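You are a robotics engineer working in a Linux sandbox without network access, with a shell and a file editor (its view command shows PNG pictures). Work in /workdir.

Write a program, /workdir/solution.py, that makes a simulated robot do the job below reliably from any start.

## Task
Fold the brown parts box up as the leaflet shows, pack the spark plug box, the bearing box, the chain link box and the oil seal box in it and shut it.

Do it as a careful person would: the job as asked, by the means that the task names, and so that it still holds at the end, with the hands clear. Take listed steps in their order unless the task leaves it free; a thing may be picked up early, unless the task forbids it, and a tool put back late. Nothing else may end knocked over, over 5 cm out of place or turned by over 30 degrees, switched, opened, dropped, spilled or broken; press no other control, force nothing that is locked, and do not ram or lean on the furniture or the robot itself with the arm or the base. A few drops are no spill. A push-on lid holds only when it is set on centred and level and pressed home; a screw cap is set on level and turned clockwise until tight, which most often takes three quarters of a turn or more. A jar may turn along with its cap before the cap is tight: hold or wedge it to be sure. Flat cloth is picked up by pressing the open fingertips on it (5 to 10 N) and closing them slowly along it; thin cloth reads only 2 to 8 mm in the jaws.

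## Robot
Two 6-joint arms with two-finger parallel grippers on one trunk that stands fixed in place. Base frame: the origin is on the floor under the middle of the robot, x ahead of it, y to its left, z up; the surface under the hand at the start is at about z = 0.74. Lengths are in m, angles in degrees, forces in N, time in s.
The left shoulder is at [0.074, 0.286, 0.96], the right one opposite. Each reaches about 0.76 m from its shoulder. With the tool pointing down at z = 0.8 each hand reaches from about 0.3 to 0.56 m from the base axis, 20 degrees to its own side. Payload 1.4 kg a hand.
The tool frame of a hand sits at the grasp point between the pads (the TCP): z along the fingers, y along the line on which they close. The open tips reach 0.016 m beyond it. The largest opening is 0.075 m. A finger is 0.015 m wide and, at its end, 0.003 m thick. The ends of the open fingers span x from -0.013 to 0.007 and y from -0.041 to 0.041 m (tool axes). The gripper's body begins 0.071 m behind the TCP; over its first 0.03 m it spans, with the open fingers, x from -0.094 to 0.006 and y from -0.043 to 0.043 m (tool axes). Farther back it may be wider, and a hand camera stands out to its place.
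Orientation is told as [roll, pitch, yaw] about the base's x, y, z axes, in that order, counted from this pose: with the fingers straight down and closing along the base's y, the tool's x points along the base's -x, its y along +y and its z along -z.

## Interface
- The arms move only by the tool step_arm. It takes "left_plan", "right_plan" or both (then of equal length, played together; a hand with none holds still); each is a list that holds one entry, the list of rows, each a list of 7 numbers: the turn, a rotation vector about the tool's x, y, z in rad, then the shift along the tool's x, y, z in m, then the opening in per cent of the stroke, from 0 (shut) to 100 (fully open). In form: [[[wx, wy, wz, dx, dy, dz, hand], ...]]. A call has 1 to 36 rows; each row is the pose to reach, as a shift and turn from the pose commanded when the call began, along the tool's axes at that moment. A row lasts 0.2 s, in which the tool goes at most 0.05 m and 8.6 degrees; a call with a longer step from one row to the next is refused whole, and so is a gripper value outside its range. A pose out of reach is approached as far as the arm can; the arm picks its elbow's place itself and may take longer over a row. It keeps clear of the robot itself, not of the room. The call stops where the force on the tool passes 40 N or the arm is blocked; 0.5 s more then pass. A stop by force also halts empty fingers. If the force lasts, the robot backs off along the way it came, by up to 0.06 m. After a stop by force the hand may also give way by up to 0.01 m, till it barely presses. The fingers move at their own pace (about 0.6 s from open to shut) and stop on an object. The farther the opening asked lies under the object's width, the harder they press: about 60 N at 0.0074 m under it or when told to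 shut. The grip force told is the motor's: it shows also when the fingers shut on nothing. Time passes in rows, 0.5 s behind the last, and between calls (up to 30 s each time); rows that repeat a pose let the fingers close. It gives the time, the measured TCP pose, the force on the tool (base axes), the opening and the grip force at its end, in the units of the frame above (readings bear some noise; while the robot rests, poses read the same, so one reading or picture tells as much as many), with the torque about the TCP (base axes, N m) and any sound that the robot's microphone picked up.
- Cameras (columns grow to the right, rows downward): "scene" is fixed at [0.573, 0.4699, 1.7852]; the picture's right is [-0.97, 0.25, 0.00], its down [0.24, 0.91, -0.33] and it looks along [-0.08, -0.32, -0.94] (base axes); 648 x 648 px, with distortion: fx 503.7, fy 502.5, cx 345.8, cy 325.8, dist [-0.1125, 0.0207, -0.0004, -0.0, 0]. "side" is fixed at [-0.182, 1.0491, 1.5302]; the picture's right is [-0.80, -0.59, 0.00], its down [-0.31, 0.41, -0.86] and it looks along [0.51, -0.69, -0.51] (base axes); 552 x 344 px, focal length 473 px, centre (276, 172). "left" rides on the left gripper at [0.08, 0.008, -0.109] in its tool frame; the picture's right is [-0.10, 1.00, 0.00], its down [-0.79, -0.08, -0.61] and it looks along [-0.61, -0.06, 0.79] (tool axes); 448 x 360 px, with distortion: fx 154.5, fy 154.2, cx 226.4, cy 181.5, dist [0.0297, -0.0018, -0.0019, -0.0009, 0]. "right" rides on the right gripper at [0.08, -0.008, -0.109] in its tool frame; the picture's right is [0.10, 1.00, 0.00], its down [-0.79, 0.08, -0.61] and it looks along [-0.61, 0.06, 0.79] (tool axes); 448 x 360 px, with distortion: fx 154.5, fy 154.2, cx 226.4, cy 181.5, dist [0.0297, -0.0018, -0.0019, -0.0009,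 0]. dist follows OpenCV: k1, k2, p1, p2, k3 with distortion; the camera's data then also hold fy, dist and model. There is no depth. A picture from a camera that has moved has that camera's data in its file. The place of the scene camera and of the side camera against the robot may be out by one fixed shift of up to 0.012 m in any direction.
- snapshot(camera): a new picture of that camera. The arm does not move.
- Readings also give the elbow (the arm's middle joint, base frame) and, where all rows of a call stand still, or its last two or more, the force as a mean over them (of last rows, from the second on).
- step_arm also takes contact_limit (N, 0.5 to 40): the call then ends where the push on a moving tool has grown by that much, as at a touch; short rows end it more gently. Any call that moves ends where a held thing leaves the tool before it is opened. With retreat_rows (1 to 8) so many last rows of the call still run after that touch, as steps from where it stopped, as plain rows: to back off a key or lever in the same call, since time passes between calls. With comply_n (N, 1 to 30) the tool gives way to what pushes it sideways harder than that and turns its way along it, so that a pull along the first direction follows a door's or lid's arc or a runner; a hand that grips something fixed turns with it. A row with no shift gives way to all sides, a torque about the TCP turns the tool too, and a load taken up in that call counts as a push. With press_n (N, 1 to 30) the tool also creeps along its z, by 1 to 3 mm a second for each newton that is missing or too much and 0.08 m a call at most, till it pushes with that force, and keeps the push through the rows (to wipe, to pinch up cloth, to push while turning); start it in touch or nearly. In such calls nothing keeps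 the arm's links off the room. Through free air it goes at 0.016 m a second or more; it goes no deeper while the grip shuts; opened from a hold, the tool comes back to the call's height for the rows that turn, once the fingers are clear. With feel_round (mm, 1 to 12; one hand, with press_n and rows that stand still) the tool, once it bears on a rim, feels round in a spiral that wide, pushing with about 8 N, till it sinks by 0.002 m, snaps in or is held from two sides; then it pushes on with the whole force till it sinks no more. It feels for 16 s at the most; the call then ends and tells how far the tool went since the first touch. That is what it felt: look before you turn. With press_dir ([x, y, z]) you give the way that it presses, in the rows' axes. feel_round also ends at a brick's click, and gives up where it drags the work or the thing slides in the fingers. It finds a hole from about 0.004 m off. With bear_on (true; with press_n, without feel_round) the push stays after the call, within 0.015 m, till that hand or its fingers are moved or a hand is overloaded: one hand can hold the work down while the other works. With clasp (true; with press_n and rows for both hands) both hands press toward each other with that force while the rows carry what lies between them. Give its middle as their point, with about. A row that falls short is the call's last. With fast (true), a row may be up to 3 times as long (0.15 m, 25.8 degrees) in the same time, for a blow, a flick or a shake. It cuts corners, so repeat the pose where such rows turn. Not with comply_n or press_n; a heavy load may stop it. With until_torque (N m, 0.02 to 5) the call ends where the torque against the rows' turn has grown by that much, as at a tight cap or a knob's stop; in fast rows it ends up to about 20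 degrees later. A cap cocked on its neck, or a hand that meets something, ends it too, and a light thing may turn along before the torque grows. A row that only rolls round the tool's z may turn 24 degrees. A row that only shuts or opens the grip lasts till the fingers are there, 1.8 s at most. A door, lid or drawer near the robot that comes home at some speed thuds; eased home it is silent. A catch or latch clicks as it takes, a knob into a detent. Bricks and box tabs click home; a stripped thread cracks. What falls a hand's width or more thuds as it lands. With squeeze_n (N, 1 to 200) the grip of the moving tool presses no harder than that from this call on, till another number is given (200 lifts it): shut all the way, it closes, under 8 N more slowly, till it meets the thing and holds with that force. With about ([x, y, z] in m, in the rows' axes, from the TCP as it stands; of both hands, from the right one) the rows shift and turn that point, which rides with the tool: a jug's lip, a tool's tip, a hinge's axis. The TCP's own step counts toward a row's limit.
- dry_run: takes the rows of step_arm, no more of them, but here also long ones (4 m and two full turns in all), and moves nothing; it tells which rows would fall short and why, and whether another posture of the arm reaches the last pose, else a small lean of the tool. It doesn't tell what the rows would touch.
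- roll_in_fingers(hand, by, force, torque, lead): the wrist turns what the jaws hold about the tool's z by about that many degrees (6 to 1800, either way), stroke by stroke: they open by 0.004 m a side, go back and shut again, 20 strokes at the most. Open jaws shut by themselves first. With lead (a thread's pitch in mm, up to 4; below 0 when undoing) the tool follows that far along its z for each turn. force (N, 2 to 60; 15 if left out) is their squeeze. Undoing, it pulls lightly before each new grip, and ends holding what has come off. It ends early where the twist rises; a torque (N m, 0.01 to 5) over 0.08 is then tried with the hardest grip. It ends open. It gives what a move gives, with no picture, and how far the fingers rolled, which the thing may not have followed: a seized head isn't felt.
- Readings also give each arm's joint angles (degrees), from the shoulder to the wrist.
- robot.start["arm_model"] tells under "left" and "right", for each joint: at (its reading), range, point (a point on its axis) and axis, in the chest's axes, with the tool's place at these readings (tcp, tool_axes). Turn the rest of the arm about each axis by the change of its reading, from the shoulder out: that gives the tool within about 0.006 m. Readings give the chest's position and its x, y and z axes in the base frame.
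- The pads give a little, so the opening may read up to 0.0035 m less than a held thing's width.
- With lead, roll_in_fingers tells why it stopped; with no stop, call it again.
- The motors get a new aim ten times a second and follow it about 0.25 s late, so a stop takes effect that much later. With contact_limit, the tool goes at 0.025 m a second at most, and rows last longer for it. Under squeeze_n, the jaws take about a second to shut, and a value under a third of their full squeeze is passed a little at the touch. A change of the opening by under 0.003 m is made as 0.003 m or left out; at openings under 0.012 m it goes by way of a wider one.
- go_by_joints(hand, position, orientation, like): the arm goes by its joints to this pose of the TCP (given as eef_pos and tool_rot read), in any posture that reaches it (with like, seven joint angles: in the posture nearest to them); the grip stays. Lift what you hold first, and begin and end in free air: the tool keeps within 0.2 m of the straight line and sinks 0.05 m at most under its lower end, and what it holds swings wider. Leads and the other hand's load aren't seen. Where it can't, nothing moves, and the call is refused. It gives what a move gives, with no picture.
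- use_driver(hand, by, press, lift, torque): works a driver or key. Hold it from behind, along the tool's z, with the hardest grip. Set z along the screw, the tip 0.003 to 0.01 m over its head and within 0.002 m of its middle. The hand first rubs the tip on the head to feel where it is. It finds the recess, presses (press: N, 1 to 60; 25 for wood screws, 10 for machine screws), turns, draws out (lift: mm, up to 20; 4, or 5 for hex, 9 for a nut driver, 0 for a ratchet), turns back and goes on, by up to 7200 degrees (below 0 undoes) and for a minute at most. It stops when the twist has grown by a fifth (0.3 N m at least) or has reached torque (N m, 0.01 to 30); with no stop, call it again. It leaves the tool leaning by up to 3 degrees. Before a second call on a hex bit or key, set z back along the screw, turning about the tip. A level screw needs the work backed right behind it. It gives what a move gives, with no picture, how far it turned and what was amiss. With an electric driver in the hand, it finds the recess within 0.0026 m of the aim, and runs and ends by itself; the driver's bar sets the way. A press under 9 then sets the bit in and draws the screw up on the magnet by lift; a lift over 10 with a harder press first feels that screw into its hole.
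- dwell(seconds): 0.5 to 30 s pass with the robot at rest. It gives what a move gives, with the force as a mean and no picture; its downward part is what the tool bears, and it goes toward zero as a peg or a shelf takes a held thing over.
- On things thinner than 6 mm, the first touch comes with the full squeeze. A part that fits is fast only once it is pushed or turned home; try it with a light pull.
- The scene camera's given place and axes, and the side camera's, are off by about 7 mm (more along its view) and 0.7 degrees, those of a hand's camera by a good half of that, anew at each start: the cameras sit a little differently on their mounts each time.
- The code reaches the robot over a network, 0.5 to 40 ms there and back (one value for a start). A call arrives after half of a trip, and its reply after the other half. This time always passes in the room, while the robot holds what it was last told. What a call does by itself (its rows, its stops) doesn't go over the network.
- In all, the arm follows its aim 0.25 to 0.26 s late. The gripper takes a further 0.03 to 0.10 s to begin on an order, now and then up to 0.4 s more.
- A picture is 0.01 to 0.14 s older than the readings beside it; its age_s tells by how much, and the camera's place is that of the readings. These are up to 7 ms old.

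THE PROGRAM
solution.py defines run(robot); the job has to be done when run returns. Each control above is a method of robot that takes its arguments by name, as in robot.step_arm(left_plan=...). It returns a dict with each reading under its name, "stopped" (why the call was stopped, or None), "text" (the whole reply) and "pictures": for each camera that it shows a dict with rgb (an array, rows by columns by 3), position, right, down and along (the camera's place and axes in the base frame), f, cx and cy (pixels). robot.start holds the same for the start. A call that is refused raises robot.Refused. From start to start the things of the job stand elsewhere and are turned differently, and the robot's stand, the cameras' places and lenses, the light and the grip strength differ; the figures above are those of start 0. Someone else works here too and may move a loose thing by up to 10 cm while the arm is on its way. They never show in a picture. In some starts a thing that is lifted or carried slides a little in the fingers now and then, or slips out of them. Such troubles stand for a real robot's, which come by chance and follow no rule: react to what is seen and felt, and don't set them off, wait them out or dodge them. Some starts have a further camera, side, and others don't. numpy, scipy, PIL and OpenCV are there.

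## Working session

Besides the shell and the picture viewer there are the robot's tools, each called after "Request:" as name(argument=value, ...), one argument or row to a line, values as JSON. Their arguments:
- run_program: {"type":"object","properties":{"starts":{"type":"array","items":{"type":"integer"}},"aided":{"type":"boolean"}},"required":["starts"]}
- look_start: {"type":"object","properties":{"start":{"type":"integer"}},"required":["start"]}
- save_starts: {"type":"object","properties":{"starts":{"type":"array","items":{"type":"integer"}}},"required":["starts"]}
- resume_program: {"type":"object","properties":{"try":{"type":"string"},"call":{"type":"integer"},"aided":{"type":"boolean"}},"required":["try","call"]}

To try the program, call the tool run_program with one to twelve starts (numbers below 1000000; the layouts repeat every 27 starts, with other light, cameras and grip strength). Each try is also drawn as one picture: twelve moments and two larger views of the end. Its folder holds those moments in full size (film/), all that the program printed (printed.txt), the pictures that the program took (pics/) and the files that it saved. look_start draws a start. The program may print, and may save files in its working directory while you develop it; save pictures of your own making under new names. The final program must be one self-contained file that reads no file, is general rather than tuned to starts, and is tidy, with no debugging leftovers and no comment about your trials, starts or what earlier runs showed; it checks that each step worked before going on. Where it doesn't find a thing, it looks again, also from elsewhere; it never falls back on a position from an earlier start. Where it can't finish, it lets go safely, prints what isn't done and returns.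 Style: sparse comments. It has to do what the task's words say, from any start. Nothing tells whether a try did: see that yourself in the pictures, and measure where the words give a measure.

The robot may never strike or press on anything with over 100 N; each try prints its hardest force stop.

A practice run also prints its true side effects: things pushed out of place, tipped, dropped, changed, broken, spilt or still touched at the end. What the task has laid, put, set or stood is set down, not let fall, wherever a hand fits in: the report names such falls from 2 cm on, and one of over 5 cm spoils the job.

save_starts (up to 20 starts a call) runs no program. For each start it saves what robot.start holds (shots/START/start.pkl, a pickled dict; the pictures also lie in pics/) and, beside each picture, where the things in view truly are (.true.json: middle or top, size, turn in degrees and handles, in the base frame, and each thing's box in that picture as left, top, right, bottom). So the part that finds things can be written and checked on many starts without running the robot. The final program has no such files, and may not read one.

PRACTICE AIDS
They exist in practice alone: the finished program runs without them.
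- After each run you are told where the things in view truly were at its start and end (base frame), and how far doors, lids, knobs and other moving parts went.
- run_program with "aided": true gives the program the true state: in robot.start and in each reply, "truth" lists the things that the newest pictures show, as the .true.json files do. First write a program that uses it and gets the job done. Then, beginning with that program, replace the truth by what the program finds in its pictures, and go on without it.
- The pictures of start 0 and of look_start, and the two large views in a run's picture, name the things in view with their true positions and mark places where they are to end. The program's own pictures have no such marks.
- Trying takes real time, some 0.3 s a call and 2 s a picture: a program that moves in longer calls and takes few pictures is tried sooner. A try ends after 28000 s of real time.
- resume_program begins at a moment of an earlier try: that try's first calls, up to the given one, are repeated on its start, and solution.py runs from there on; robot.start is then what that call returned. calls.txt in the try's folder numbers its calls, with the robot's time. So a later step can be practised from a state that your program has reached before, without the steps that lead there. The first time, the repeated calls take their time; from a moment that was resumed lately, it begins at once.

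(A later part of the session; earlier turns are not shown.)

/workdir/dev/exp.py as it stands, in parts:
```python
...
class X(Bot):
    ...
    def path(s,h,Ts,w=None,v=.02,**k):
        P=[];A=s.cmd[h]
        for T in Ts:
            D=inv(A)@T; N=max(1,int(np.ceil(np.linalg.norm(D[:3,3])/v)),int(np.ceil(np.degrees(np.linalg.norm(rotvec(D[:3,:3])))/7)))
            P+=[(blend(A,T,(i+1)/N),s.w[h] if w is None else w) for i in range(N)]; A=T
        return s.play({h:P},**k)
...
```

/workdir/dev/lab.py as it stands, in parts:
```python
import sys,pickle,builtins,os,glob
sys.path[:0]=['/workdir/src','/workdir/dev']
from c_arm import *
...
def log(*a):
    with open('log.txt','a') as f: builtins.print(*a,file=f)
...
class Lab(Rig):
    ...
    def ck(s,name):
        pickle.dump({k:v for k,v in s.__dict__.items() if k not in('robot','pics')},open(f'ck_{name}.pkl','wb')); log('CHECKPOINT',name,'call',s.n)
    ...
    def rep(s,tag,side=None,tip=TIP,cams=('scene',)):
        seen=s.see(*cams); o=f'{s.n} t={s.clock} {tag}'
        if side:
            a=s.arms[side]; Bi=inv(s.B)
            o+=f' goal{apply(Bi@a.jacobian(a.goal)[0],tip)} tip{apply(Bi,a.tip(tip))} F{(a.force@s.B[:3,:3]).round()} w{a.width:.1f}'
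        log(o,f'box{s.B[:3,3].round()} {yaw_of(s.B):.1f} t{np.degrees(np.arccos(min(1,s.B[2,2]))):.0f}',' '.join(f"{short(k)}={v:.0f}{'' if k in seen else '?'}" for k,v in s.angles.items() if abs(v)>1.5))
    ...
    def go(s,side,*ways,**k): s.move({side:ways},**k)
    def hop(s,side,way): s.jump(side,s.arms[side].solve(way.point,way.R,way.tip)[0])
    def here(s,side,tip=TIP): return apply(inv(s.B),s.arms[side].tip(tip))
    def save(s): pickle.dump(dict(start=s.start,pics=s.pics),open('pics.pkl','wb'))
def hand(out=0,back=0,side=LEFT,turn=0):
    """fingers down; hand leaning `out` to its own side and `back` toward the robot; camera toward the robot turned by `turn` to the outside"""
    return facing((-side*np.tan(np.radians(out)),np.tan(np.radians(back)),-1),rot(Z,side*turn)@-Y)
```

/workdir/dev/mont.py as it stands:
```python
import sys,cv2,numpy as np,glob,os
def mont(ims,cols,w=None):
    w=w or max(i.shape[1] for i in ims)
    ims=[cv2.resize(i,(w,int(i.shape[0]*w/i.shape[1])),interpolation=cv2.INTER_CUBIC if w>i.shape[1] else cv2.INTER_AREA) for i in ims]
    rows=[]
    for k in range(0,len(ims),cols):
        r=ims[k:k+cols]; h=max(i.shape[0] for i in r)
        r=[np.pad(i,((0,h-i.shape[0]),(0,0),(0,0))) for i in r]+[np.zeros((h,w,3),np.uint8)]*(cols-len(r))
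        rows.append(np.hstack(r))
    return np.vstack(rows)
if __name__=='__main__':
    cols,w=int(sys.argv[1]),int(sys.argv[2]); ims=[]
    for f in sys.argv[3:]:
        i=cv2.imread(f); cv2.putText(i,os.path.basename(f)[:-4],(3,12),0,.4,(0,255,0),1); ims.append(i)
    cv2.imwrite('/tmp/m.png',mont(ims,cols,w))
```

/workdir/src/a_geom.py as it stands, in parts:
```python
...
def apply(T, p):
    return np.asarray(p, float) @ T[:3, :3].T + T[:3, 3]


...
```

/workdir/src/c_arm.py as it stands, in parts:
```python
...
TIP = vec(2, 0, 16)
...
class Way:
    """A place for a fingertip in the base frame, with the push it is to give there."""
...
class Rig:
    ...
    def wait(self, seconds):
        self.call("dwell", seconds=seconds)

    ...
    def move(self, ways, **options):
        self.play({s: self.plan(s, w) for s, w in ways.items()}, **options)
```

```bash
cd /workdir; python - <<'E'
import sys; sys.path[:0]=['dev','src']
from lab import *
d=pickle.load(open('runs/018_start0/pics.pkl','rb'))
print(d['start']['arm_model']['left']['range']); print(d['start']['arm_model']['right']['range'])
m=d['start']['arm_model']['right']
for k in m: print(k,m[k])
for p in d['pics']:
    if p['n'] in (6,8,10,24,33,35,37,39): print(p['n'],p['q'][-1],p['q'][1])
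o=pickle.load(open('dev/offs.pkl','rb'))
for k,v in o.items(): print(k,v)
E
cat dev/base.py dev/flatfit.py; wc dev/*.py
```

```text
[[-148.0, 173.0], [-88.0, 118.0], [0.0, 0.0], [2.0, 175.0], [-88.0, 88.0], [2.0, 178.0], [-118.0, 118.0]]
[[-148.0, 173.0], [-88.0, 118.0], [0.0, 0.0], [2.0, 175.0], [-88.0, 88.0], [2.0, 178.0], [-118.0, 118.0]]
at [9.59, 4.51, 0.0, 96.65, 78.57, 89.65, 9.07]
range [[-148.0, 173.0], [-88.0, 118.0], [0.0, 0.0], [2.0, 175.0], [-88.0, 88.0], [2.0, 178.0], [-118.0, 118.0]]
point [[0.06, -0.3, -0.0409], [0.0797, -0.2966, 0.0], [0.0797, -0.2966, 0.0], [0.1002, -0.2932, 0.2632], [0.3486, -0.2512, 0.2747], [0.3879, -0.2446, 0.2008], [0.3491, -0.2509, 0.1654]]
axis [[0.0, 0.0, 1.0], [-0.1666, 0.986, 0.0], [0.0, 0.0, 0.0], [-0.1666, 0.986, 0.0], [-0.1666, 0.986, 0.0], [-0.986, -0.1666, -0.0048], [0.0038, 0.0068, -1.0]]
slides [False, False, False, False, False, False, False]
tcp [0.3056, -0.2504, 0.0342]
tool_axes [[-1.0, -0.0091, -0.0038], [-0.0091, 0.9999, 0.0067], [0.0038, 0.0068, -1.0]]
6 [13.1 54.4 76.2 44.8 77.9 -3.6] [ 33.6  43.2 105.1   3.9  80.6  55.2]
8 [13.9 54.6 76.1 44.7 76.5 -2.8] [ 33.5  43.2 105.    3.9  80.6  55.2]
10 [14.  54.8 75.7 45.  76.5 -2.8] [ 33.5  43.2 105.    3.9  80.6  55.2]
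24 [14.6 52.3 75.2 47.8 76.9 -2.8] [ 33.5  43.2 105.    3.9  80.6  55.2]
33 [22.  51.2 87.4 29.2 66.3  9. ] [ 25.   35.9 111.6  18.6  83.8  43.8]
35 [21.9 51.2 87.4 29.2 66.2  9. ] [ 26.   36.6 110.2  18.5  82.9  45.1]
37 [21.9 51.2 87.4 29.2 66.2  9. ] [ 26.1  36.6 109.7  19.2  83.   45.2]
39 [21.9 51.2 87.4 29.2 66.2  9.1] [ 26.1  36.3 109.4  19.9  83.   45.2]
(0, 'left') [-0.3  0.6  0.5  0.8 -0.1 -0.3  6.2 -2.2  4.2]
(0, 'right') [ 0.3  1.1 -1.5  4.1  0.5  0.4 11.4 -3.5 -0.9]
(19, 'left') [ 0.1  0.2  1.2 -3.5  1.1  1.2 -8.8 -1.4  7.1]
(19, 'right') [ -0.2   0.6   0.5  -6.6   0.2   1.7 -22.6  -0.2   8.1]
(23, 'left') [  0.4  -0.2   2.   -6.4   0.5  -0.6 -15.9  -1.2   9.8]
(23, 'right') [ 0.4  0.6 -0.2  0.6  1.3 -3.9  2.3  2.2  2.7]
import time
import numpy as np
import cv2
from scipy.spatial.transform import Rotation as Rot

DOWN = np.diag([-1.0, 1.0, -1.0])
HANDS = ("left", "right")
np.set_printoptions(precision=4, suppress=True, linewidth=200)

def vec(*a): return np.array(a, float)
def unit(v): return np.asarray(v, float) / np.linalg.norm(v)
def rot(axis, deg): return Rot.from_rotvec(unit(axis) * np.radians(deg)).as_matrix()
def rx(d): return rot((1, 0, 0), d)
def ry(d): return rot((0, 1, 0), d)
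def rz(d): return rot((0, 0, 1), d)
def rotvec(R): return Rot.from_matrix(R).as_rotvec()
def pose(R=None, p=(0, 0, 0)):
    T = np.eye(4)
    if R is not None: T[:3, :3] = R
    T[:3, 3] = p
    return T
def inv(T): return pose(T[:3, :3].T, -T[:3, :3].T @ T[:3, 3])
def apply(T, p): return np.asarray(p, float) @ T[:3, :3].T + T[:3, 3]
def blend(A, B, t):
    return pose(A[:3, :3] @ Rot.from_rotvec(t * rotvec(A[:3, :3].T @ B[:3, :3])).as_matrix(), A[:3, 3] + t * (B[:3, 3] - A[:3, 3]))
def read_pose(r, h):
    return pose(Rot.from_euler("xyz", r[h + "_tool_rot"], degrees=True).as_matrix() @ DOWN, r[h + "_eef_pos"])

class Chain:
    def __init__(self, start, h):
        m = start["arm_model"][h]
        keep = [0, 1, 3, 4, 5, 6]
        self.at = np.array(m["at"])[keep]
        self.lim = np.array(m["range"])[keep]
        chest = np.array(start["chest position"])
        self.pt = np.array(m["point"])[keep] + chest
        self.ax = np.array([unit(m["axis"][i]) for i in keep])
        u, _, v = np.linalg.svd(np.array(m["tool_axes"]).T)
        self.T0 = pose(u @ v, np.array(m["tcp"]) + chest)
    def fk(self, q, full=False):
        T = np.eye(4); pts = []; axs = []; Ts=[]
        for i in range(6):
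            pts.append(apply(T, self.pt[i])); axs.append(T[:3, :3] @ self.ax[i])
            R = cv2.Rodrigues(self.ax[i] * np.radians(q[i] - self.at[i]))[0]
            T = T @ pose(R, self.pt[i] - R @ self.pt[i]); Ts.append(T)
        T = T @ self.T0
        return (T, np.array(pts), np.array(axs)) if full else T
    def jac(self, q):
        T, P, A = self.fk(q, True)
        return T, np.vstack([np.cross(A, T[:3, 3] - P).T, A.T])
    def ik(self, T, q=None, n=60, margin=0):
        q = np.array(self.at if q is None else q, float)
        W = np.array([1, 1, 1, .2, .2, .2])
        for _ in range(n):
            F, J = self.jac(q)
            e = np.r_[T[:3, 3] - F[:3, 3], cv2.Rodrigues(T[:3, :3] @ F[:3, :3].T)[0].ravel()] * W
            if np.linalg.norm(e) < 1e-4: break
            J = J * W[:, None]
            d = np.degrees(np.linalg.solve(J.T @ J + 1e-4 * np.eye(6), J.T @ e))
            q = np.clip(q + d * min(1, 25 / np.abs(d).max()), self.lim[:, 0] + margin, self.lim[:, 1] - margin)
        return q, np.linalg.norm(e)

def project(cam, P, T=None):
    T = cam_pose(cam) if T is None else T
    c = (np.asarray(P, float) - T[:3, 3]) @ T[:3, :3]
    z = np.maximum(c[..., 2], 1e-4)
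    x, y = c[..., 0] / z, c[..., 1] / z
    k1, k2, p1, p2, k3 = cam.get("dist", np.zeros(5))
    r2 = np.minimum(x * x + y * y, 5)
    s = 1 + r2 * (k1 + r2 * (k2 + r2 * k3))
    u = x * s + 2 * p1 * x * y + p2 * (r2 + 2 * x * x)
    v = y * s + p1 * (r2 + 2 * y * y) + 2 * p2 * x * y
    return np.stack([cam["cx"] + cam["f"] * u, cam["cy"] + cam.get("fy", cam["f"]) * v], -1)
def cam_pose(cam):
    u, _, v = np.linalg.svd(np.array([cam["right"], cam["down"], cam["along"]], float).T)
    return pose(u @ v, cam["position"])
from base import *
from scipy.ndimage import map_coordinates
from scipy.optimize import least_squares
HALF=[(0,301),(77,301),(87,257),(92.5,255),(93,250),(135,234),(135,177),(121,152),(106,134),(96,128),None,(100,127.5),(136,127.5),(146,110),(146,68),(148,68),(148,-68),(145,-68),(145,-112),(135,-129),(100,-129),None,(92,-131),(90,-180),(70,-180),None,(68,-184),(38,-184),None,(34,-180),(0,-180),None,(71,-63),(34,-63),None,(34,-69),(71,-69)]
HALF=HALF[:-5]+[(34,-62.5),(71,-62.5),None,(71,-67.5),(34,-67.5)][::-1]
def flat_edges(step=5):
    P=[];N=[]
    for a,b in zip(HALF,HALF[1:]):
        if a is None or b is None: continue
        a,b=np.array(a,float),np.array(b,float); L=np.linalg.norm(b-a)
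        if L<8: continue
        t=(b-a)/L; n=np.array([-t[1],t[0]])
        for s in np.linspace(3,L-3,max(2,int(L/step))):
            for m in (1,-1):
                P.append([(a+s*t)[0]*m,(a+s*t)[1],2.5]); N.append([n[0]*m,n[1],0])
    return np.array(P)/1000,np.array(N)
FP,FN=flat_edges()
def brown(rgb):
    f=rgb.astype('f4'); return (f[...,0]-f[...,2])/(f.sum(-1)+30)
def delta(x): return pose(cv2.Rodrigues(np.array(x[:3],float))[0],x[3:])
def fit_flat(cam,C,ranges=(25,14,7,4,3)):
    """C: camera pose in box frame"""
    F=cv2.GaussianBlur(brown(cam['rgb']),(0,0),.7); V=cam['rgb'].mean(-1); H,W=F.shape
    dark=cv2.dilate(cv2.morphologyEx((V<60).astype('u1'),cv2.MORPH_OPEN,np.ones((5,5))),np.ones((5,5)))
    for rg in ranges:
        uv=project(cam,FP,C); t=np.cross(FN,[0,0,1]); d=project(cam,FP+t*1e-3,C)-uv; d/=np.linalg.norm(d,axis=1)[:,None]+1e-9
        n=np.c_[-d[:,1],d[:,0]]; n*=np.sign(((project(cam,FP+FN*1e-3,C)-uv)*n).sum(1))[:,None]
        ok=(((FP-C[:3,3])@C[:3,2])>.03)&(uv[:,0]>3)&(uv[:,0]<W-4)&(uv[:,1]>3)&(uv[:,1]<H-4)
        s=np.arange(-rg-1,rg+1.1,.5); X=uv[:,None]+s[None,:,None]*n[:,None]
        prof=map_coordinates(F,[X[...,1],X[...,0]],order=1,mode='nearest'); D=map_coordinates(dark,[X[...,1],X[...,0]],order=0,mode='nearest')
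        g=(prof[:,:-4]-prof[:,4:])*(D[:,2:-2]==0); k=g.argmax(1); i=np.arange(len(k)); ok&=(g[i,k]>.025)&(k>0)&(k<g.shape[1]-1)
        k=np.clip(k,1,g.shape[1]-2); off=s[2:-2][k]+.25*(g[i,k+1]-g[i,k-1])/(2*g[i,k]-g[i,k-1]-g[i,k+1]+1e-9)
        tgt=(uv+off[:,None]*n)[ok]; nn=n[ok]; P=FP[ok]
        if ok.sum()<12: return C,0,9
        f=lambda x: np.r_[((project(cam,P,C@delta(x))-tgt)*nn).sum(1),x[:3]*10,x[3:]*50]
        r=least_squares(f,np.zeros(6),loss='cauchy',f_scale=max(.5,rg/5)); C=C@delta(r.x)
    e=np.abs(r.fun[:-6]); return C,int((e<1).sum()),float(np.median(e))
   76   514  3430 dev/base.py
   50   175  2469 dev/bot0.py
   18    73  1133 dev/cal0.py
   23    72  1506 dev/cal1.py
   14    40   728 dev/cal2.py
   24    69  1260 dev/cal3.py
   69   203  3598 dev/exp.py
   59   198  3735 dev/fing.py
   37   107  2561 dev/flatfit.py
   65   281  4229 dev/lab.py
   14    35   823 dev/lay.py
   15    53   765 dev/mont.py
   41   136  2550 dev/tmpl.py
   19    84  1139 dev/view.py
  524  2040 29926 total
```

```bash
cd /workdir; cat > solution.py <<'E'
import sys
sys.path.insert(0,'/workdir/dev')
from lab import *
def hold(b,s,x,y,out=20,back=10,N=20):
    R=hand(out,back,s)
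    b.go(s,b.W((x,y,45),R,w=0),b.W((x,y,10),R),b.W((x,y,3),R,v=40),b.W((x,y,3),R,push=(0,0,-N)))
def side(b,s,leans,w,F):
    W=b.W; cam=(b.arms[s].name,)
    R=hand(leans[0],4,s); tip=TIP+(0,np.sign(R[0,1]*s)*w/2,0)
    log('trial',s,leans,w,F)
    b.move({s:[W((s*160,0,70),R,tip,w)],-s:[W((-s*30,0,90),hand(25,10,-s),w=0)]})
    hold(b,-s,-s*25,0,25,N=28)
    def arc(a,F,z,v=25):
        f=min(2.5,a/5); return W((s*(96.5+52*cos(a)),0,z+52*sin(a)),R,tip,push=(-s*F*cos(a)-s*f*sin(a),0,f*cos(a)-F*sin(a)),v=v)
    for lean,top in zip(leans,(12,24,45)):
        R=hand(lean,4,s)
        b.go(s,W((s*158,0,20),R,tip),W((s*155,0,6),R,tip,v=40),W((s*154,0,1),R,tip,v=25))
        b.go(s,W((s*148,0,1),R,tip,v=20,push=(-s*3,0,0))); b.rep('touch',s,tip,cam)
        b.go(s,W((s*148,0,0),R,tip,push=(-s*3,0,-12))); b.rep('seat',s,tip,cam)
        z=b.here(s,tip)[2]
        b.go(s,W((s*148,0,z),R,tip,push=(-s*F,0,-12))); b.rep('in',s,tip,cam)
        b.go(s,*[arc(a,F,z) for a in range(0,top+1,3)]); b.rep('lift',s,tip,cam)
        p=b.here(s,tip)
        if abs(p[0])<96.5+52*cos(top)-14: b.go(s,W(p+(0,0,3),R,tip),W(p+(s*5,0,25),R,tip),W((s*158,0,p[2]+25),R,tip))
        else: b.go(s,W(p,R,tip),W((s*158,0,p[2]-3),R,tip))
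    b.rep('rest',s,tip,cam)
    R=hand(30,6,s)
    b.go(s,W((s*158,0,6),R,tip),W((s*144,0,6),R,tip,v=25)); b.rep('under',s,tip,cam)
    def P(a,r=40,f=3.5): return W((s*(96.5+r*cos(a)+3*sin(a)),0,MID+r*sin(a)-3*cos(a)),R,tip,push=(-s*f*sin(a),0,f*cos(a)),v=50)
    b.go(s,*[P(a,46 if a<40 else 40) for a in range(10,91,10)]); b.rep('90',s,tip,cam)
    b.go(s,*[P(a) for a in (100,110,120,130,138)]); b.rep('138',s,tip,cam)
    b.wait(4)
    b.go(s,*[P(a,42,0) for a in (120,100,80,65)],W((s*135,0,75),R,tip)); b.rep('off',s,tip,cam+('scene',))
    b.go(-s,W((-s*25,0,3),hand(25,10,-s)),W((-s*30,0,90),hand(25,10,-s)))
def run(robot):
    st={0.434:0,0.424:19,0.458:23}[robot.start['truth'][0]['centre'][0]]
    b=Lab(robot,st)
    try:
        for s in (LEFT,RIGHT): b.hop(s,b.W((s*150,0,130),hand(10,10,s)))
        P={0:((5,15,25),0,14),19:((5,15,25),30,14)}[st]
        side(b,RIGHT,*P); side(b,LEFT,*P); b.rep('sides',cams=('left','right','scene')); b.ck('sides')
    finally: b.save()
E
```

```text
(no output)
```

Request:
run_program(
  starts=[0,19],
  aided=true,
)

```text
start 0: the program ran to its end; ended at 95 s after 93 calls; force stops 0; side effects: none; picture: runs/019_start0/film.png
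truly, at the start (base frame, m): brown parts box middle [0.434, 0.036, 0.741], turned -108.0 degrees; spark plug box middle [0.468, -0.346, 0.76], turned 53.0 degrees; brown parts box inside top [0.436, 0.035, 0.743], turned -108.0 degrees; bearing box middle [0.519, -0.279, 0.758], turned 53.0 degrees; chain link box middle [0.375, -0.276, 0.758], turned 53.0 degrees; oil seal box middle [0.427, -0.209, 0.757], turned 53.0 degrees; brown parts box inner wall middle [0.287, 0.083, 0.741], turned to -0.0 degrees (shut 90.0, open 0.0); brown parts box wall top middle [0.314, 0.074, 0.741], turned to -0.0 degrees (shut 90.0, open 0.0); brown parts box front wall middle [0.341, 0.066, 0.741], turned to -0.0 degrees (shut 90.0, open 0.0); brown parts box right front ear middle [0.304, -0.051, 0.741], turned to -0.0 degrees (shut 90.0, open 0.0); brown parts box right side middle [0.397, -0.08, 0.741], turned to 0.0 degrees (shut 90.0, open 0.0); brown parts box left front ear middle [0.378, 0.182, 0.741], turned to -0.0 degrees (shut 90.0, open 0.0); order board middle [0.449, -0.276, 0.744], turned 53.0 degrees; brown parts box left side middle [0.471, 0.152, 0.741], turned to 0.0 degrees (shut 90.0, open 0.0); brown parts box back wall middle [0.527, 0.006, 0.741], turned to -0.0 degrees (shut 90.0, open 0.0); brown parts box right back ear middle [0.489, -0.11, 0.741], turned to 0.0 degrees (shut 90.0, open 0.0)
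truly, at the end (base frame, m): brown parts box middle [0.435, 0.038, 0.742], turned -108.0 degrees; spark plug box middle [0.468, -0.346, 0.76], turned 53.0 degrees; brown parts box inside top [0.437, 0.038, 0.743], turned -108.0 degrees; bearing box middle [0.519, -0.279, 0.758], turned 53.0 degrees; chain link box middle [0.375, -0.276, 0.758], turned 53.0 degrees; oil seal box middle [0.427, -0.209, 0.757], turned 53.0 degrees; brown parts box left side middle [0.472, 0.155, 0.742], turned to 1.3 degrees (shut 90.0, open 0.0); brown parts box left front ear middle [0.379, 0.184, 0.742], turned to 0.0 degrees (shut 90.0, open 0.0); brown parts box right side middle [0.398, -0.078, 0.742], turned to 0.0 degrees (shut 90.0, open 0.0); brown parts box left back ear middle [0.564, 0.125, 0.742], turned to 0.0 degrees (shut 90.0, open 0.0); brown parts box front wall middle [0.342, 0.068, 0.742], turned to 0.0 degrees (shut 90.0, open 0.0); brown parts box back wall middle [0.528, 0.009, 0.742], turned to 0.0 degrees (shut 90.0, open 0.0); brown parts box right front ear middle [0.305, -0.049, 0.742], turned to 0.0 degrees (shut 90.0, open 0.0); brown parts box wall top middle [0.315, 0.076, 0.742], turned to -0.0 degrees (shut 90.0, open 0.0); brown parts box right back ear middle [0.491, -0.107, 0.742], turned to 0.0 degrees (shut 90.0, open 0.0); brown parts box inner wall middle [0.288, 0.085, 0.742], turned to -0.0 degrees (shut 90.0, open 0.0)
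truly, parts that move: brown parts box inner wall turns from 90 (shut) to 0 (open) degrees: -0 at the start, -0 to -0 on the way, -0 at the end; brown parts box wall top turns from 90 (shut) to 0 (open) degrees: -0 at the start, -0 to -0 on the way, -0 at the end; brown parts box front wall turns from 90 (shut) to 0 (open) degrees: -0 at the start, -0 to -0 on the way, 0 at the end; brown parts box right front ear turns from 90 (shut) to 0 (open) degrees: -0 at the start, -0 to -0 on the way, 0 at the end; brown parts box right side turns from 90 (shut) to 0 (open) degrees: 0 at the start, 0 to 10.1 on the way, 0 at the end; brown parts box left front ear turns from 90 (shut) to 0 (open) degrees: -0 at the start, -0 to -0 on the way, 0 at the end; brown parts box left side turns from 90 (shut) to 0 (open) degrees: 0 at the start, 0 to 17 on the way, 1.3 at the end; brown parts box back wall turns from 90 (shut) to 0 (open) degrees: -0 at the start, -0 to -0 on the way, 0 at the end

start 19: the program ran to its end; ended at 95 s after 93 calls; force stops 0; side effects: none; picture: runs/019_start19/film.png
truly, at the start (base frame, m): brown parts box middle [0.424, 0.046, 0.741], turned -104.0 degrees; spark plug box middle [0.445, -0.265, 0.76], turned -101.0 degrees; brown parts box inside top [0.426, 0.045, 0.743], turned -104.0 degrees; bearing box middle [0.43, -0.349, 0.758], turned -101.0 degrees; chain link box middle [0.559, -0.286, 0.758], turned -101.0 degrees; oil seal box middle [0.544, -0.37, 0.757], turned -101.0 degrees; brown parts box inner wall middle [0.274, 0.083, 0.741], turned to -0.0 degrees (shut 90.0, open 0.0); brown parts box wall top middle [0.302, 0.076, 0.741], turned to -0.0 degrees (shut 90.0, open 0.0); brown parts box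 front wall middle [0.33, 0.069, 0.741], turned to -0.0 degrees (shut 90.0, open 0.0); brown parts box right front ear middle [0.3, -0.049, 0.741], turned to -0.0 degrees (shut 90.0, open 0.0); brown parts box right side middle [0.395, -0.073, 0.741], turned to 0.0 degrees (shut 90.0, open 0.0); brown parts box left front ear middle [0.359, 0.188, 0.741], turned to -0.0 degrees (shut 90.0, open 0.0); brown parts box left side middle [0.454, 0.164, 0.741], turned to 0.0 degrees (shut 90.0, open 0.0); brown parts box back wall middle [0.519, 0.022, 0.741], turned to -0.0 degrees (shut 90.0, open 0.0); brown parts box right back ear middle [0.489, -0.096, 0.741], turned to 0.0 degrees (shut 90.0, open 0.0); brown parts box left back ear middle [0.548, 0.141, 0.741], turned to 0.0 degrees (shut 90.0, open 0.0)
truly, at the end (base frame, m): brown parts box middle [0.425, 0.046, 0.742], turned -104.0 degrees; spark plug box middle [0.445, -0.265, 0.76], turned -101.0 degrees; brown parts box inside top [0.427, 0.046, 0.743], turned -104.0 degrees; bearing box middle [0.43, -0.349, 0.758], turned -101.0 degrees; chain link box middle [0.559, -0.286, 0.758], turned -101.0 degrees; oil seal box middle [0.544, -0.37, 0.757], turned -101.0 degrees; brown parts box left side middle [0.454, 0.165, 0.742], turned to 1.2 degrees (shut 90.0, open 0.0); brown parts box left front ear middle [0.359, 0.188, 0.742], turned to 0.0 degrees (shut 90.0, open 0.0); brown parts box left back ear middle [0.548, 0.142, 0.742], turned to 0.0 degrees (shut 90.0, open 0.0); brown parts box right side middle [0.396, -0.073, 0.742], turned to 0.0 degrees (shut 90.0, open 0.0); brown parts box front wall middle [0.33, 0.069, 0.742], turned to 0.0 degrees (shut 90.0, open 0.0); brown parts box back wall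 middle [0.519, 0.023, 0.742], turned to -0.0 degrees (shut 90.0, open 0.0); brown parts box right front ear middle [0.301, -0.049, 0.742], turned to 0.1 degrees (shut 90.0, open 0.0); brown parts box wall top middle [0.302, 0.076, 0.742], turned to -0.0 degrees (shut 90.0, open 0.0); brown parts box right back ear middle [0.49, -0.095, 0.742], turned to 0.1 degrees (shut 90.0, open 0.0); brown parts box inner wall middle [0.275, 0.083, 0.742], turned to -0.0 degrees (shut 90.0, open 0.0)
truly, parts that move: brown parts box inner wall turns from 90 (shut) to 0 (open) degrees: -0 at the start, -0 to -0 on the way, -0 at the end; brown parts box wall top turns from 90 (shut) to 0 (open) degrees: -0 at the start, -0 to -0 on the way, -0 at the end; brown parts box front wall turns from 90 (shut) to 0 (open) degrees: -0 at the start, -0 to -0 on the way, 0 at the end; brown parts box right front ear turns from 90 (shut) to 0 (open) degrees: -0 at the start, -0 to 0.1 on the way, 0.1 at the end; brown parts box right side turns from 90 (shut) to 0 (open) degrees: 0 at the start, 0 to 0 on the way, 0 at the end; brown parts box left front ear turns from 90 (shut) to 0 (open) degrees: -0 at the start, -0 to -0 on the way, 0 at the end; brown parts box left side turns from 90 (shut) to 0 (open) degrees: 0 at the start, 0 to 15.8 on the way, 1.2 at the end; brown parts box back wall turns from 90 (shut) to 0 (open) degrees: -0 at the start, -0 to -0 on the way, -0 at the end
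```

```bash
cd /workdir; dev/ll | sed 's/ t=[0-9.]*//; s/box\[[^]]*\] //' 
```

```text
== 019_start0
trial 1 (5, 15, 25) 0 14
7 touch goal[148.  -0.   1.] tip[148.   -0.5   1.3] F[ 7. -2.  4.] w0.0 -107.6 t0 
9 seat goal[148.   0.   0.] tip[149.9  -1.8  -1.5] F[ 1.  1. 13.] w0.0 -107.6 t0 
11 in goal[148.    0.   -1.5] tip[147.1  -2.2  -0.8] F[ 6.  5. 14.] w0.0 -107.6 t0 
13 lift goal[147.4  -0.    9.3] tip[145.   -1.1  10.4] F[ 7.  3. -6.] w0.0 -107.6 t0 Rs=10
17 touch goal[148.  -0.   1.] tip[148.5  -1.    0.5] F[ 6. -4.  2.] w0.0 -107.6 t0 
19 seat goal[148.   0.   0.] tip[149.1  -1.7  -1.2] F[ 6. -1. 15.] w0.0 -107.6 t0 
21 in goal[148.    0.   -1.2] tip[147.2  -2.2  -0.5] F[ 7.  5. 15.] w0.0 -107.6 t0 
23 lift goal[144.   -0.   19.9] tip[121.9   0.9  28.4] F[-3.  3. -4.] w0.0 -107.6 t0 
27 touch goal[148.  -0.   1.] tip[146.3   0.5   2.4] F[ 7. -2.  3.] w0.0 -107.6 t0 
29 seat goal[148.   0.   0.] tip[147.6   0.6   0.5] F[ 6. -1. 17.] w0.0 -107.6 t0 
31 in goal[148.   -0.    0.5] tip[145.7   0.1   2.2] F[10. -1.  6.] w0.0 -107.6 t0 
33 lift goal[133.2   0.6  37.3] tip[122.2  -0.7  40.6] F[ 2. -0. -3.] w0.0 -107.8 t0 
35 rest goal[158.    0.   37.6] tip[157.    1.2  37. ] F[-3.  4. -3.] w0.0 -107.8 t0 
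37 under goal[144.  -0.   6.] tip[143.7  -0.6   5.7] F[ 3. -4.  3.] w0.0 -107.8 t0 
39 90 goal[99.5 -0.  41.5] tip[95.8 -0.4 44. ] F[ 4. -3.  2.] w0.0 -107.8 t0 
41 138 goal[68.8 -0.  30.5] tip[68.1  0.4 29.4] F[ 4. -3.  3.] w0.0 -107.8 t0 
45 off goal[135.  -0.  75.] tip[134.5   1.5  74.4] F[-3.  3. -4.] w0.0 -107.8 t0 
trial -1 (5, 15, 25) 0 14
51 touch goal[-147.9    0.3    1. ] tip[-147.2    1.3   -0.6] F[-4.  8.  1.] w0.0 -107.6 t0 
53 seat goal[-148.    0.    0.] tip[-147.8   -0.    -2.3] F[-1.  6. 12.] w0.0 -107.6 t0 
55 in goal[-148.     0.    -2.3] tip[-144.5   -0.1   -3.2] F[-9. -4. 18.] w0.0 -107.6 t0 
57 lift goal[-147.4   -0.     8.5] tip[-143.3    0.8    6.3] F[-9.  0. -4.] w0.0 -107.6 t0 Ls=7
61 touch goal[-148.    0.    1.] tip[-146.1   -0.7   -0.3] F[-5.  4. -1.] w0.0 -107.6 t0 
63 seat goal[-148.    0.    0.] tip[-146.4   -1.9   -2.6] F[-2.  1. 11.] w0.0 -107.6 t0 
65 in goal[-148.     0.    -2.6] tip[-143.7   -2.4   -3.3] F[-8. -4. 16.] w0.0 -107.6 t0 
67 lift goal[-144.    -0.    18.6] tip[-141.2   -0.9   15.3] F[-11.   3.  -5.] w0.0 -107.6 t0 Ls=17
71 touch goal[-147.8    0.4    1. ] tip[-144.8    1.5    2.6] F[-5.  9.  0.] w0.0 -107.5 t0 
73 seat goal[-148.    0.    0.] tip[-145.9    0.4   -0.4] F[-1. -1.  8.] w0.0 -107.5 t0 
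75 in goal[-148.     0.    -0.4] tip[-142.2    0.    -0.2] F[-9. -5. 10.] w0.0 -107.5 t0 
77 lift goal[-133.1   -0.1   36.4] tip[-110.6   -3.5   37.8] F[-2.  9. -3.] w0.0 -107.6 t0 
79 rest goal[-157.7   -0.7   62.8] tip[-154.9    0.5   64. ] F[  2. -10.   1.] w0.0 -107.7 t0 
81 under goal[-143.8    0.2    6. ] tip[-142.8   -0.9    5. ] F[-3.  9. -3.] w0.0 -107.7 t0 
83 90 goal[-99.5   0.   41.5] tip[-91.4   0.   44.4] F[-2.  8. -3.] w0.0 -107.7 t0 
85 138 goal[-68.8   0.   30.5] tip[-64.8  -3.   28.5] F[ 0. -3.  2.] w0.0 -107.7 t0 
89 off goal[-135.   -0.   75.] tip[-134.    -0.5   73.6] F[-1.  5. -3.] w0.0 -107.7 t0 
93 sides -107.5 t0 
CHECKPOINT sides call 93
== 019_start19
trial 1 (5, 15, 25) 30 14
7 touch goal[148.  -0.   1.] tip[144.2   1.9   2.2] F[ 5. -5.  2.] w30.6 -104.0 t0 
9 seat goal[147.8   0.3   0. ] tip[144.8   1.6   1.2] F[ 3. -2. 13.] w30.5 -104.1 t0 
11 in goal[148.    0.    1.2] tip[142.8   0.2   2. ] F[2. 5. 4.] w31.0 -104.1 t0 
13 lift goal[147.4  -0.   12. ] tip[119.6   0.4  18.3] F[-0.  0. -3.] w30.6 -104.1 t0 
17 touch goal[148.  -0.   1.] tip[146.   -2.3   2.1] F[ 5. -5.  1.] w30.6 -104.1 t0 
19 seat goal[148.   0.   0.] tip[146.3  -2.1   0.5] F[ 2.  3. 17.] w30.4 -104.1 t0 
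21 in goal[148.   -0.    0.5] tip[143.8  -3.    2.1] F[5. 5. 7.] w31.0 -104.1 t0 
23 lift goal[144.   -0.   21.6] tip[119.7  -2.1  29.7] F[ 0. -1. -3.] w30.6 -104.1 t0 
27 touch goal[148.  -0.   1.] tip[144.7  -0.1   3.3] F[ 3. -5.  2.] w30.6 -104.1 t0 
29 seat goal[148.   0.   0.] tip[145.6   0.6   0.6] F[ 6. -3. 15.] w30.4 -104.1 t0 
31 in goal[148.   -0.    0.6] tip[143.1  -0.7   2.3] F[ 8. -4.  6.] w31.0 -104.1 t0 
33 lift goal[133.3  -0.   37.3] tip[120.5  -3.3  40.1] F[-3.  4. -3.] w30.6 -104.1 t0 
35 rest goal[157.8  -0.   37.1] tip[156.8  -1.1  37.1] F[-3.  6. -2.] w30.6 -104.1 t0 
37 under goal[144.  -0.   6.] tip[144.5  -3.1   5.1] F[ 3. -5.  2.] w30.6 -104.1 t0 
39 90 goal[99.5 -0.  41.5] tip[93.5 -0.9 45.5] F[ 4. -5.  1.] w30.6 -104.1 t0 
41 138 goal[68.8 -0.  30.5] tip[68.3 -0.6 30.6] F[ 4. -4.  3.] w30.6 -104.1 t0 
45 off goal[135.  -0.  75.] tip[132.6   2.4  75.7] F[-3.  4. -2.] w30.6 -104.1 t0 
trial -1 (5, 15, 25) 30 14
51 touch goal[-148.3    0.2    1. ] tip[-144.8    0.1    0.5] F[-1. -2.  2.] w30.1 -103.9 t0 
53 seat goal[-148.    0.    0.] tip[-145.    -0.6   -1.7] F[-1. -4. 12.] w30.1 -103.9 t0 
55 in goal[-148.     0.    -1.7] tip[-142.4   -1.6   -2.2] F[-7. -3. 14.] w30.4 -103.9 t0 
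57 lift goal[-147.4   -0.     9.2] tip[-141.1    0.4    8.4] F[-8.  2. -5.] w30.7 -103.9 t0 Ls=9
61 touch goal[-147.6   -0.4    1. ] tip[-143.9    0.9    1.8] F[-3.  3. -0.] w30.2 -104.1 t0 
63 seat goal[-148.   -0.   -0.] tip[-144.6    0.1   -1.5] F[-1. -4. 11.] w30.0 -104.1 t0 
65 in goal[-148.     0.    -1.5] tip[-142.1   -0.1   -1.6] F[-9. -5. 13.] w30.5 -104.1 t0 
67 lift goal[-144.    -0.    19.7] tip[-138.8    0.3   15.2] F[-9.  2. -6.] w30.8 -104.1 t0 Ls=16
71 touch goal[-148.    0.    1.] tip[-144.7   -0.1    1.5] F[-2. -1. -2.] w30.1 -104.1 t0 
73 seat goal[-148.     0.3    0. ] tip[-144.8   -0.9   -1.3] F[-1. -3. 10.] w29.9 -103.9 t0 
75 in goal[-148.     0.    -1.3] tip[-142.2   -0.4   -0.8] F[-10.  -0.  15.] w30.2 -103.9 t0 
77 lift goal[-133.1    0.    35.5] tip[-109.9   -6.7   36.3] F[-0.  0. -3.] w30.0 -103.9 t0 
79 rest goal[-158.    -0.    61.3] tip[-155.1   -0.1   60.6] F[ 2. -8.  1.] w30.0 -103.9 t0 
81 under goal[-143.8    0.4    6. ] tip[-144.2   -0.     5.3] F[-3.  8. -3.] w30.0 -103.8 t0 
83 90 goal[-99.5   0.   41.5] tip[-92.2  -1.5  43.6] F[-2.  8. -2.] w30.0 -103.8 t0 
85 138 goal[-68.6   0.1  30.5] tip[-65.7  -1.3  29.4] F[-2. -6.  2.] w30.0 -103.7 t0 
89 off goal[-135.   -0.   75.] tip[-135.5    0.7   73.4] F[ 0.  1. -3.] w30.0 -103.7 t0 
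93 sides -103.7 t0 
CHECKPOINT sides call 93
```

```bash
cd /workdir; python - <<'E'
import sys; sys.path[:0]=['dev','src']
import pickle,cv2,numpy as np
from mont import mont
ims=[]
for run,ns in (('018_start0',(6,10,16,20,22,24)),('018_start19',(6,10,16,20,22,24)),('018_start19',(33,35,37,39,41,43))):
    d=pickle.load(open(f'runs/{run}/pics.pkl','rb'))
    for p in d['pics']:
        if p['n'] in ns:
            i=p['pic']['rgb'][...,::-1].astype('f4'); i=(255*(i/255)**.6).astype('u1')
            c=i[160:210,195:257]; c=cv2.resize(c,None,fx=4.4,fy=4.4,interpolation=cv2.INTER_CUBIC); cv2.putText(c,str(p['n']),(3,14),0,.5,(0,255,0)); ims.append(c)
cv2.imwrite('/tmp/m.png',mont(ims,6))
E
```

```text
(no output)
```

View /tmp/m.png

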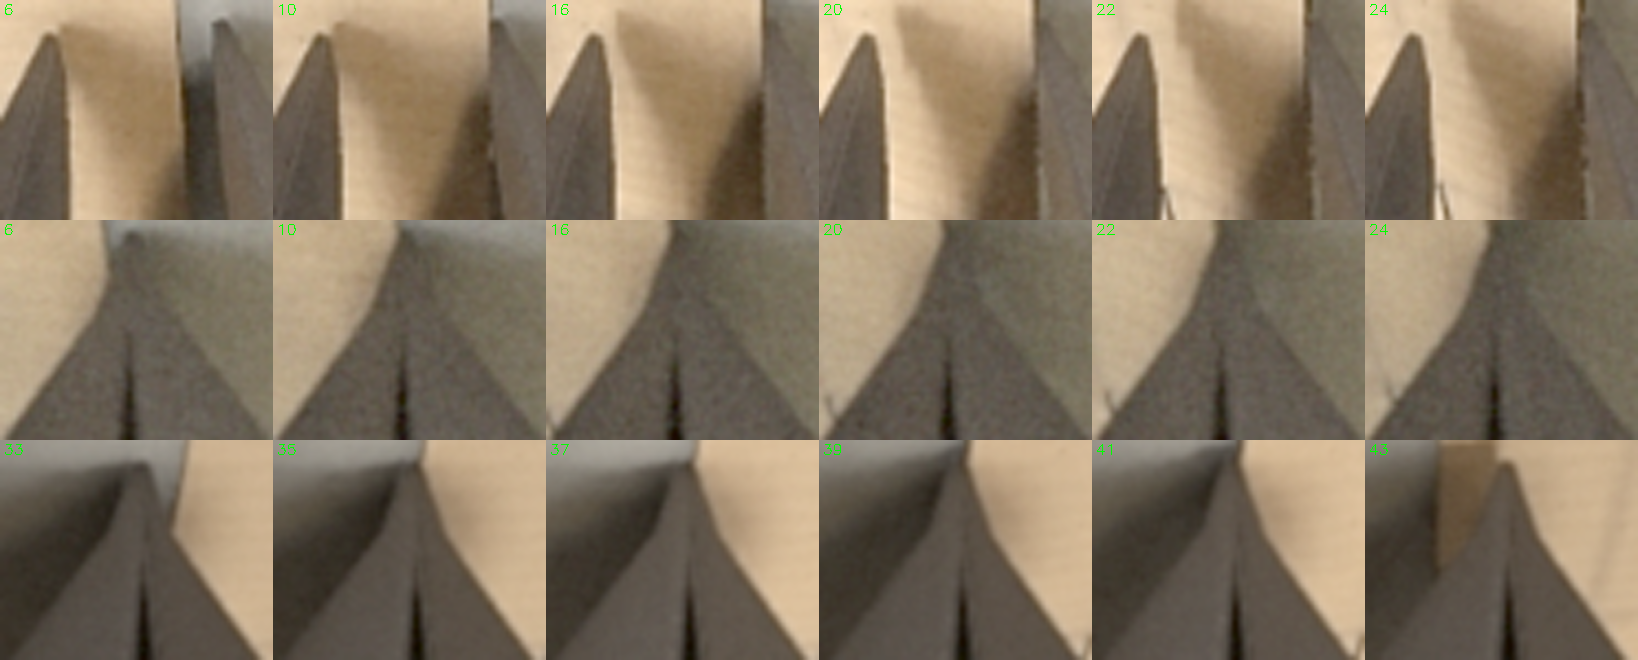

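```bash
cd /workdir; cat > solution.py <<'E'
import sys
sys.path.insert(0,'/workdir/dev')
from lab import *
def hold(b,s,x,y,out=20,back=10,N=20,f=(0,0)):
    R=hand(out,back,s)
    b.go(s,b.W((x,y,45),R,w=0),b.W((x,y,10),R),b.W((x,y,3),R,v=40),b.W((x,y,3),R,push=(0,0,-N)),b.W((x,y,3),R,push=(*f,-N)))
def lift(b,s,H,u,L,R,w,F,fmax,angles):
    W=b.W; cam=(b.arms[s].name,); H=vec(*H,0); u=vec(*u,0)
    tip=TIP+(0,np.sign(R[:,1]@u)*w/2,0)
    log('trial',s,H,w,F)
    b.go(s,W(H+u*(L+10)+70*Z,R,tip,w),W(H+u*(L+10)+20*Z,R,tip),W(H+u*(L+7)+6*Z,R,tip,v=40),W(H+u*(L+6),R,tip,v=25))
    b.go(s,W(H+u*L,R,tip,v=20,push=-3*u-2*Z),W(H+u*L,R,tip,push=-3*u-12*Z)); b.rep('seat',s,tip,cam)
    z=b.here(s,tip)[2]
    b.go(s,W(H+u*L+z*Z,R,tip,push=-F*u-14*Z)); b.rep('in',s,tip,cam)
    for a in angles:
        f=min(fmax,a/5); r=u*cos(a)+Z*sin(a); t=Z*cos(a)-u*sin(a); c=u*cos(a/2)+Z*sin(a/2)
        b.go(s,W(H+r*L+z*Z,R,tip,push=-F*c+f*t,v=20)); b.rep(f'lift{a}',s,tip,cam)
        p=b.here(s,tip)
        if (p-H)@u<L*cos(a)-8-.5*F: break
    b.go(s,W(p+2*Z,R,tip),W(p+5*u+25*Z,R,tip),W(H+u*(L+10)+80*Z,R,tip)); b.rep('off',s,tip,cam)
def run(robot):
    st={0.434:0,0.424:19,0.458:23}[robot.start['truth'][0]['centre'][0]]
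    b=Lab(robot,st)
    try:
        for s in (LEFT,RIGHT): b.hop(s,b.W((s*150,0,130),hand(10,10,s)))
        for s in (RIGHT,LEFT):
            b.move({s:[b.W((s*160,0,90),hand(10,5,s))],-s:[b.W((-s*30,0,90),hand(25,10,-s),w=0)]})
            if st==0:
                hold(b,-s,-s*25,0,25,N=33,f=(s*8,0))
                lift(b,s,(s*96.5,0),(s,0),51.5,hand(8,0,s),30,26,2.5,(0,6,12,18,24,30,40,50))
            else:
                hold(b,-s,-s*25,0,25,N=28)
                lift(b,s,(s*118,-68),(0,-1),61,hand(0,8,s,90),30,8,.8,(0,6,12,18,24,30,40,50))
            b.go(-s,b.W((-s*25,0,3),hand(25,10,-s)),b.W((-s*30,0,90),hand(25,10,-s)))
        s=LEFT; R=hand(0,5,s)
        b.move({s:[b.W((0,30,80),R,w=0)],-s:[b.W((200,0,130),hand(10,10,-s))]})
        hold(b,s,0,30,0,5,15); b.rep('pressed',s)
        B=b.B
        for f in (5,10,15,20):
            b.go(s,Way(apply(B,(0,30,3)),B[:3,:3]@R,push=B[:3,:3]@vec(-f,0,-15))); b.rep(f'drag{f}',s)
        b.go(s,b.W(b.here(s),R),b.W(b.here(s)+50*Z,R))
    finally: b.save()
E
```

```text
(no output)
```

Request:
run_program(
  starts=[0,19],
  aided=true,
)

```text
start 0: the program ran to its end; ended at 56 s after 66 calls; force stops 0; side effects: none; picture: runs/020_start0/film.png
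truly, at the start (base frame, m): brown parts box middle [0.434, 0.036, 0.741], turned -108.0 degrees; spark plug box middle [0.468, -0.346, 0.76], turned 53.0 degrees; brown parts box inside top [0.436, 0.035, 0.743], turned -108.0 degrees; bearing box middle [0.519, -0.279, 0.758], turned 53.0 degrees; chain link box middle [0.375, -0.276, 0.758], turned 53.0 degrees; oil seal box middle [0.427, -0.209, 0.757], turned 53.0 degrees; brown parts box inner wall middle [0.287, 0.083, 0.741], turned to -0.0 degrees (shut 90.0, open 0.0); brown parts box wall top middle [0.314, 0.074, 0.741], turned to -0.0 degrees (shut 90.0, open 0.0); brown parts box front wall middle [0.341, 0.066, 0.741], turned to -0.0 degrees (shut 90.0, open 0.0); brown parts box right front ear middle [0.304, -0.051, 0.741], turned to -0.0 degrees (shut 90.0, open 0.0); brown parts box right side middle [0.397, -0.08, 0.741], turned to 0.0 degrees (shut 90.0, open 0.0); brown parts box left front ear middle [0.378, 0.182, 0.741], turned to -0.0 degrees (shut 90.0, open 0.0); order board middle [0.449, -0.276, 0.744], turned 53.0 degrees; brown parts box left side middle [0.471, 0.152, 0.741], turned to 0.0 degrees (shut 90.0, open 0.0); brown parts box back wall middle [0.527, 0.006, 0.741], turned to -0.0 degrees (shut 90.0, open 0.0); brown parts box right back ear middle [0.489, -0.11, 0.741], turned to 0.0 degrees (shut 90.0, open 0.0)
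truly, at the end (base frame, m): brown parts box middle [0.446, 0.061, 0.742], turned -108.0 degrees; spark plug box middle [0.468, -0.346, 0.76], turned 53.0 degrees; brown parts box inside top [0.448, 0.06, 0.743], turned -108.0 degrees; bearing box middle [0.519, -0.279, 0.758], turned 53.0 degrees; chain link box middle [0.375, -0.276, 0.758], turned 53.0 degrees; oil seal box middle [0.427, -0.209, 0.757], turned 53.0 degrees; brown parts box back wall middle [0.539, 0.03, 0.742], turned to 0.0 degrees (shut 90.0, open 0.0); brown parts box right side middle [0.409, -0.052, 0.755], turned to 31.4 degrees (shut 90.0, open 0.0); brown parts box left side middle [0.484, 0.175, 0.752], turned to 23.1 degrees (shut 90.0, open 0.0); brown parts box front wall middle [0.354, 0.092, 0.742], turned to 0.0 degrees (shut 90.0, open 0.0); brown parts box right back ear middle [0.501, -0.082, 0.755], turned to 0.0 degrees (shut 90.0, open 0.0); brown parts box left back ear middle [0.576, 0.144, 0.751], turned to 0.0 degrees (shut 90.0, open 0.0); brown parts box wall top middle [0.327, 0.101, 0.742], turned to -0.0 degrees (shut 90.0, open 0.0); brown parts box right front ear middle [0.316, -0.021, 0.755], turned to -0.0 degrees (shut 90.0, open 0.0); brown parts box lid middle [0.626, 0.001, 0.742], turned to -0.0 degrees (shut 90.0, open 0.0); brown parts box left front ear middle [0.392, 0.205, 0.752], turned to 0.0 degrees (shut 90.0, open 0.0)
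truly, parts that move: brown parts box inner wall turns from 90 (shut) to 0 (open) degrees: -0 at the start, -0 to -0 on the way, -0 at the end; brown parts box wall top turns from 90 (shut) to 0 (open) degrees: -0 at the start, -0 to -0 on the way, -0 at the end; brown parts box front wall turns from 90 (shut) to 0 (open) degrees: -0 at the start, -0 to -0 on the way, 0 at the end; brown parts box right front ear turns from 90 (shut) to 0 (open) degrees: -0 at the start, -0 to -0 on the way, -0 at the end; brown parts box right side turns from 90 (shut) to 0 (open) degrees: 0 at the start, 0 to 58.2 on the way, 31.4 at the end; brown parts box left front ear turns from 90 (shut) to 0 (open) degrees: -0 at the start, -0 to -0 on the way, 0 at the end; brown parts box left side turns from 90 (shut) to 0 (open) degrees: 0 at the start, 0 to 50.7 on the way, 23.1 at the end; brown parts box back wall turns from 90 (shut) to 0 (open) degrees: -0 at the start, -0 to -0 on the way, 0 at the end

start 19: the program ran to its end; ended at 64 s after 66 calls; force stops 0; side effects: none; picture: runs/020_start19/film.png
truly, at the start (base frame, m): brown parts box middle [0.424, 0.046, 0.741], turned -104.0 degrees; spark plug box middle [0.445, -0.265, 0.76], turned -101.0 degrees; brown parts box inside top [0.426, 0.045, 0.743], turned -104.0 degrees; bearing box middle [0.43, -0.349, 0.758], turned -101.0 degrees; chain link box middle [0.559, -0.286, 0.758], turned -101.0 degrees; oil seal box middle [0.544, -0.37, 0.757], turned -101.0 degrees; brown parts box inner wall middle [0.274, 0.083, 0.741], turned to -0.0 degrees (shut 90.0, open 0.0); brown parts box wall top middle [0.302, 0.076, 0.741], turned to -0.0 degrees (shut 90.0, open 0.0); brown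 parts box front wall middle [0.33, 0.069, 0.741], turned to -0.0 degrees (shut 90.0, open 0.0); brown parts box right front ear middle [0.3, -0.049, 0.741], turned to -0.0 degrees (shut 90.0, open 0.0); brown parts box right side middle [0.395, -0.073, 0.741], turned to 0.0 degrees (shut 90.0, open 0.0); brown parts box left front ear middle [0.359, 0.188, 0.741], turned to -0.0 degrees (shut 90.0, open 0.0); brown parts box left side middle [0.454, 0.164, 0.741], turned to 0.0 degrees (shut 90.0, open 0.0); brown parts box back wall middle [0.519, 0.022, 0.741], turned to -0.0 degrees (shut 90.0, open 0.0); brown parts box right back ear middle [0.489, -0.096, 0.741], turned to 0.0 degrees (shut 90.0, open 0.0); brown parts box left back ear middle [0.548, 0.141, 0.741], turned to 0.0 degrees (shut 90.0, open 0.0)
truly, at the end (base frame, m): brown parts box middle [0.432, 0.062, 0.742], turned -104.0 degrees; spark plug box middle [0.445, -0.265, 0.76], turned -101.0 degrees; brown parts box inside top [0.434, 0.062, 0.743], turned -104.0 degrees; bearing box middle [0.43, -0.349, 0.758], turned -101.0 degrees; chain link box middle [0.559, -0.286, 0.758], turned -101.0 degrees; oil seal box middle [0.544, -0.37, 0.757], turned -101.0 degrees; brown parts box back wall middle [0.527, 0.038, 0.742], turned to 0.0 degrees (shut 90.0, open 0.0); brown parts box right side middle [0.402, -0.056, 0.742], turned to 0.0 degrees (shut 90.0, open 0.0); brown parts box front wall middle [0.338, 0.086, 0.742], turned to 0.0 degrees (shut 90.0, open 0.0); brown parts box left side middle [0.463, 0.18, 0.742], turned to 0.0 degrees (shut 90.0, open 0.0); brown parts box right back ear middle [0.496, -0.08, 0.742], turned to 0.0 degrees (shut 90.0, open 0.0); brown parts box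 left back ear middle [0.557, 0.156, 0.742], turned to 0.0 degrees (shut 90.0, open 0.0); brown parts box wall top middle [0.31, 0.093, 0.742], turned to -0.0 degrees (shut 90.0, open 0.0); brown parts box lid middle [0.616, 0.015, 0.742], turned to -0.0 degrees (shut 90.0, open 0.0); brown parts box right front ear middle [0.309, -0.032, 0.752], turned to 21.6 degrees (shut 90.0, open 0.0); brown parts box left front ear middle [0.371, 0.204, 0.753], turned to 23.2 degrees (shut 90.0, open 0.0)
truly, parts that move: brown parts box inner wall turns from 90 (shut) to 0 (open) degrees: -0 at the start, -0 to -0 on the way, -0 at the end; brown parts box wall top turns from 90 (shut) to 0 (open) degrees: -0 at the start, -0 to -0 on the way, -0 at the end; brown parts box front wall turns from 90 (shut) to 0 (open) degrees: -0 at the start, -0 to -0 on the way, 0 at the end; brown parts box right front ear turns from 90 (shut) to 0 (open) degrees: -0 at the start, -0 to 50.6 on the way, 21.6 at the end; brown parts box right side turns from 90 (shut) to 0 (open) degrees: 0 at the start, 0 to 0 on the way, 0 at the end; brown parts box left front ear turns from 90 (shut) to 0 (open) degrees: -0 at the start, -0 to 53 on the way, 23.2 at the end; brown parts box left side turns from 90 (shut) to 0 (open) degrees: 0 at the start, 0 to 0 on the way, 0 at the end; brown parts box back wall turns from 90 (shut) to 0 (open) degrees: -0 at the start, -0 to -0 on the way, 0 at the end
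```

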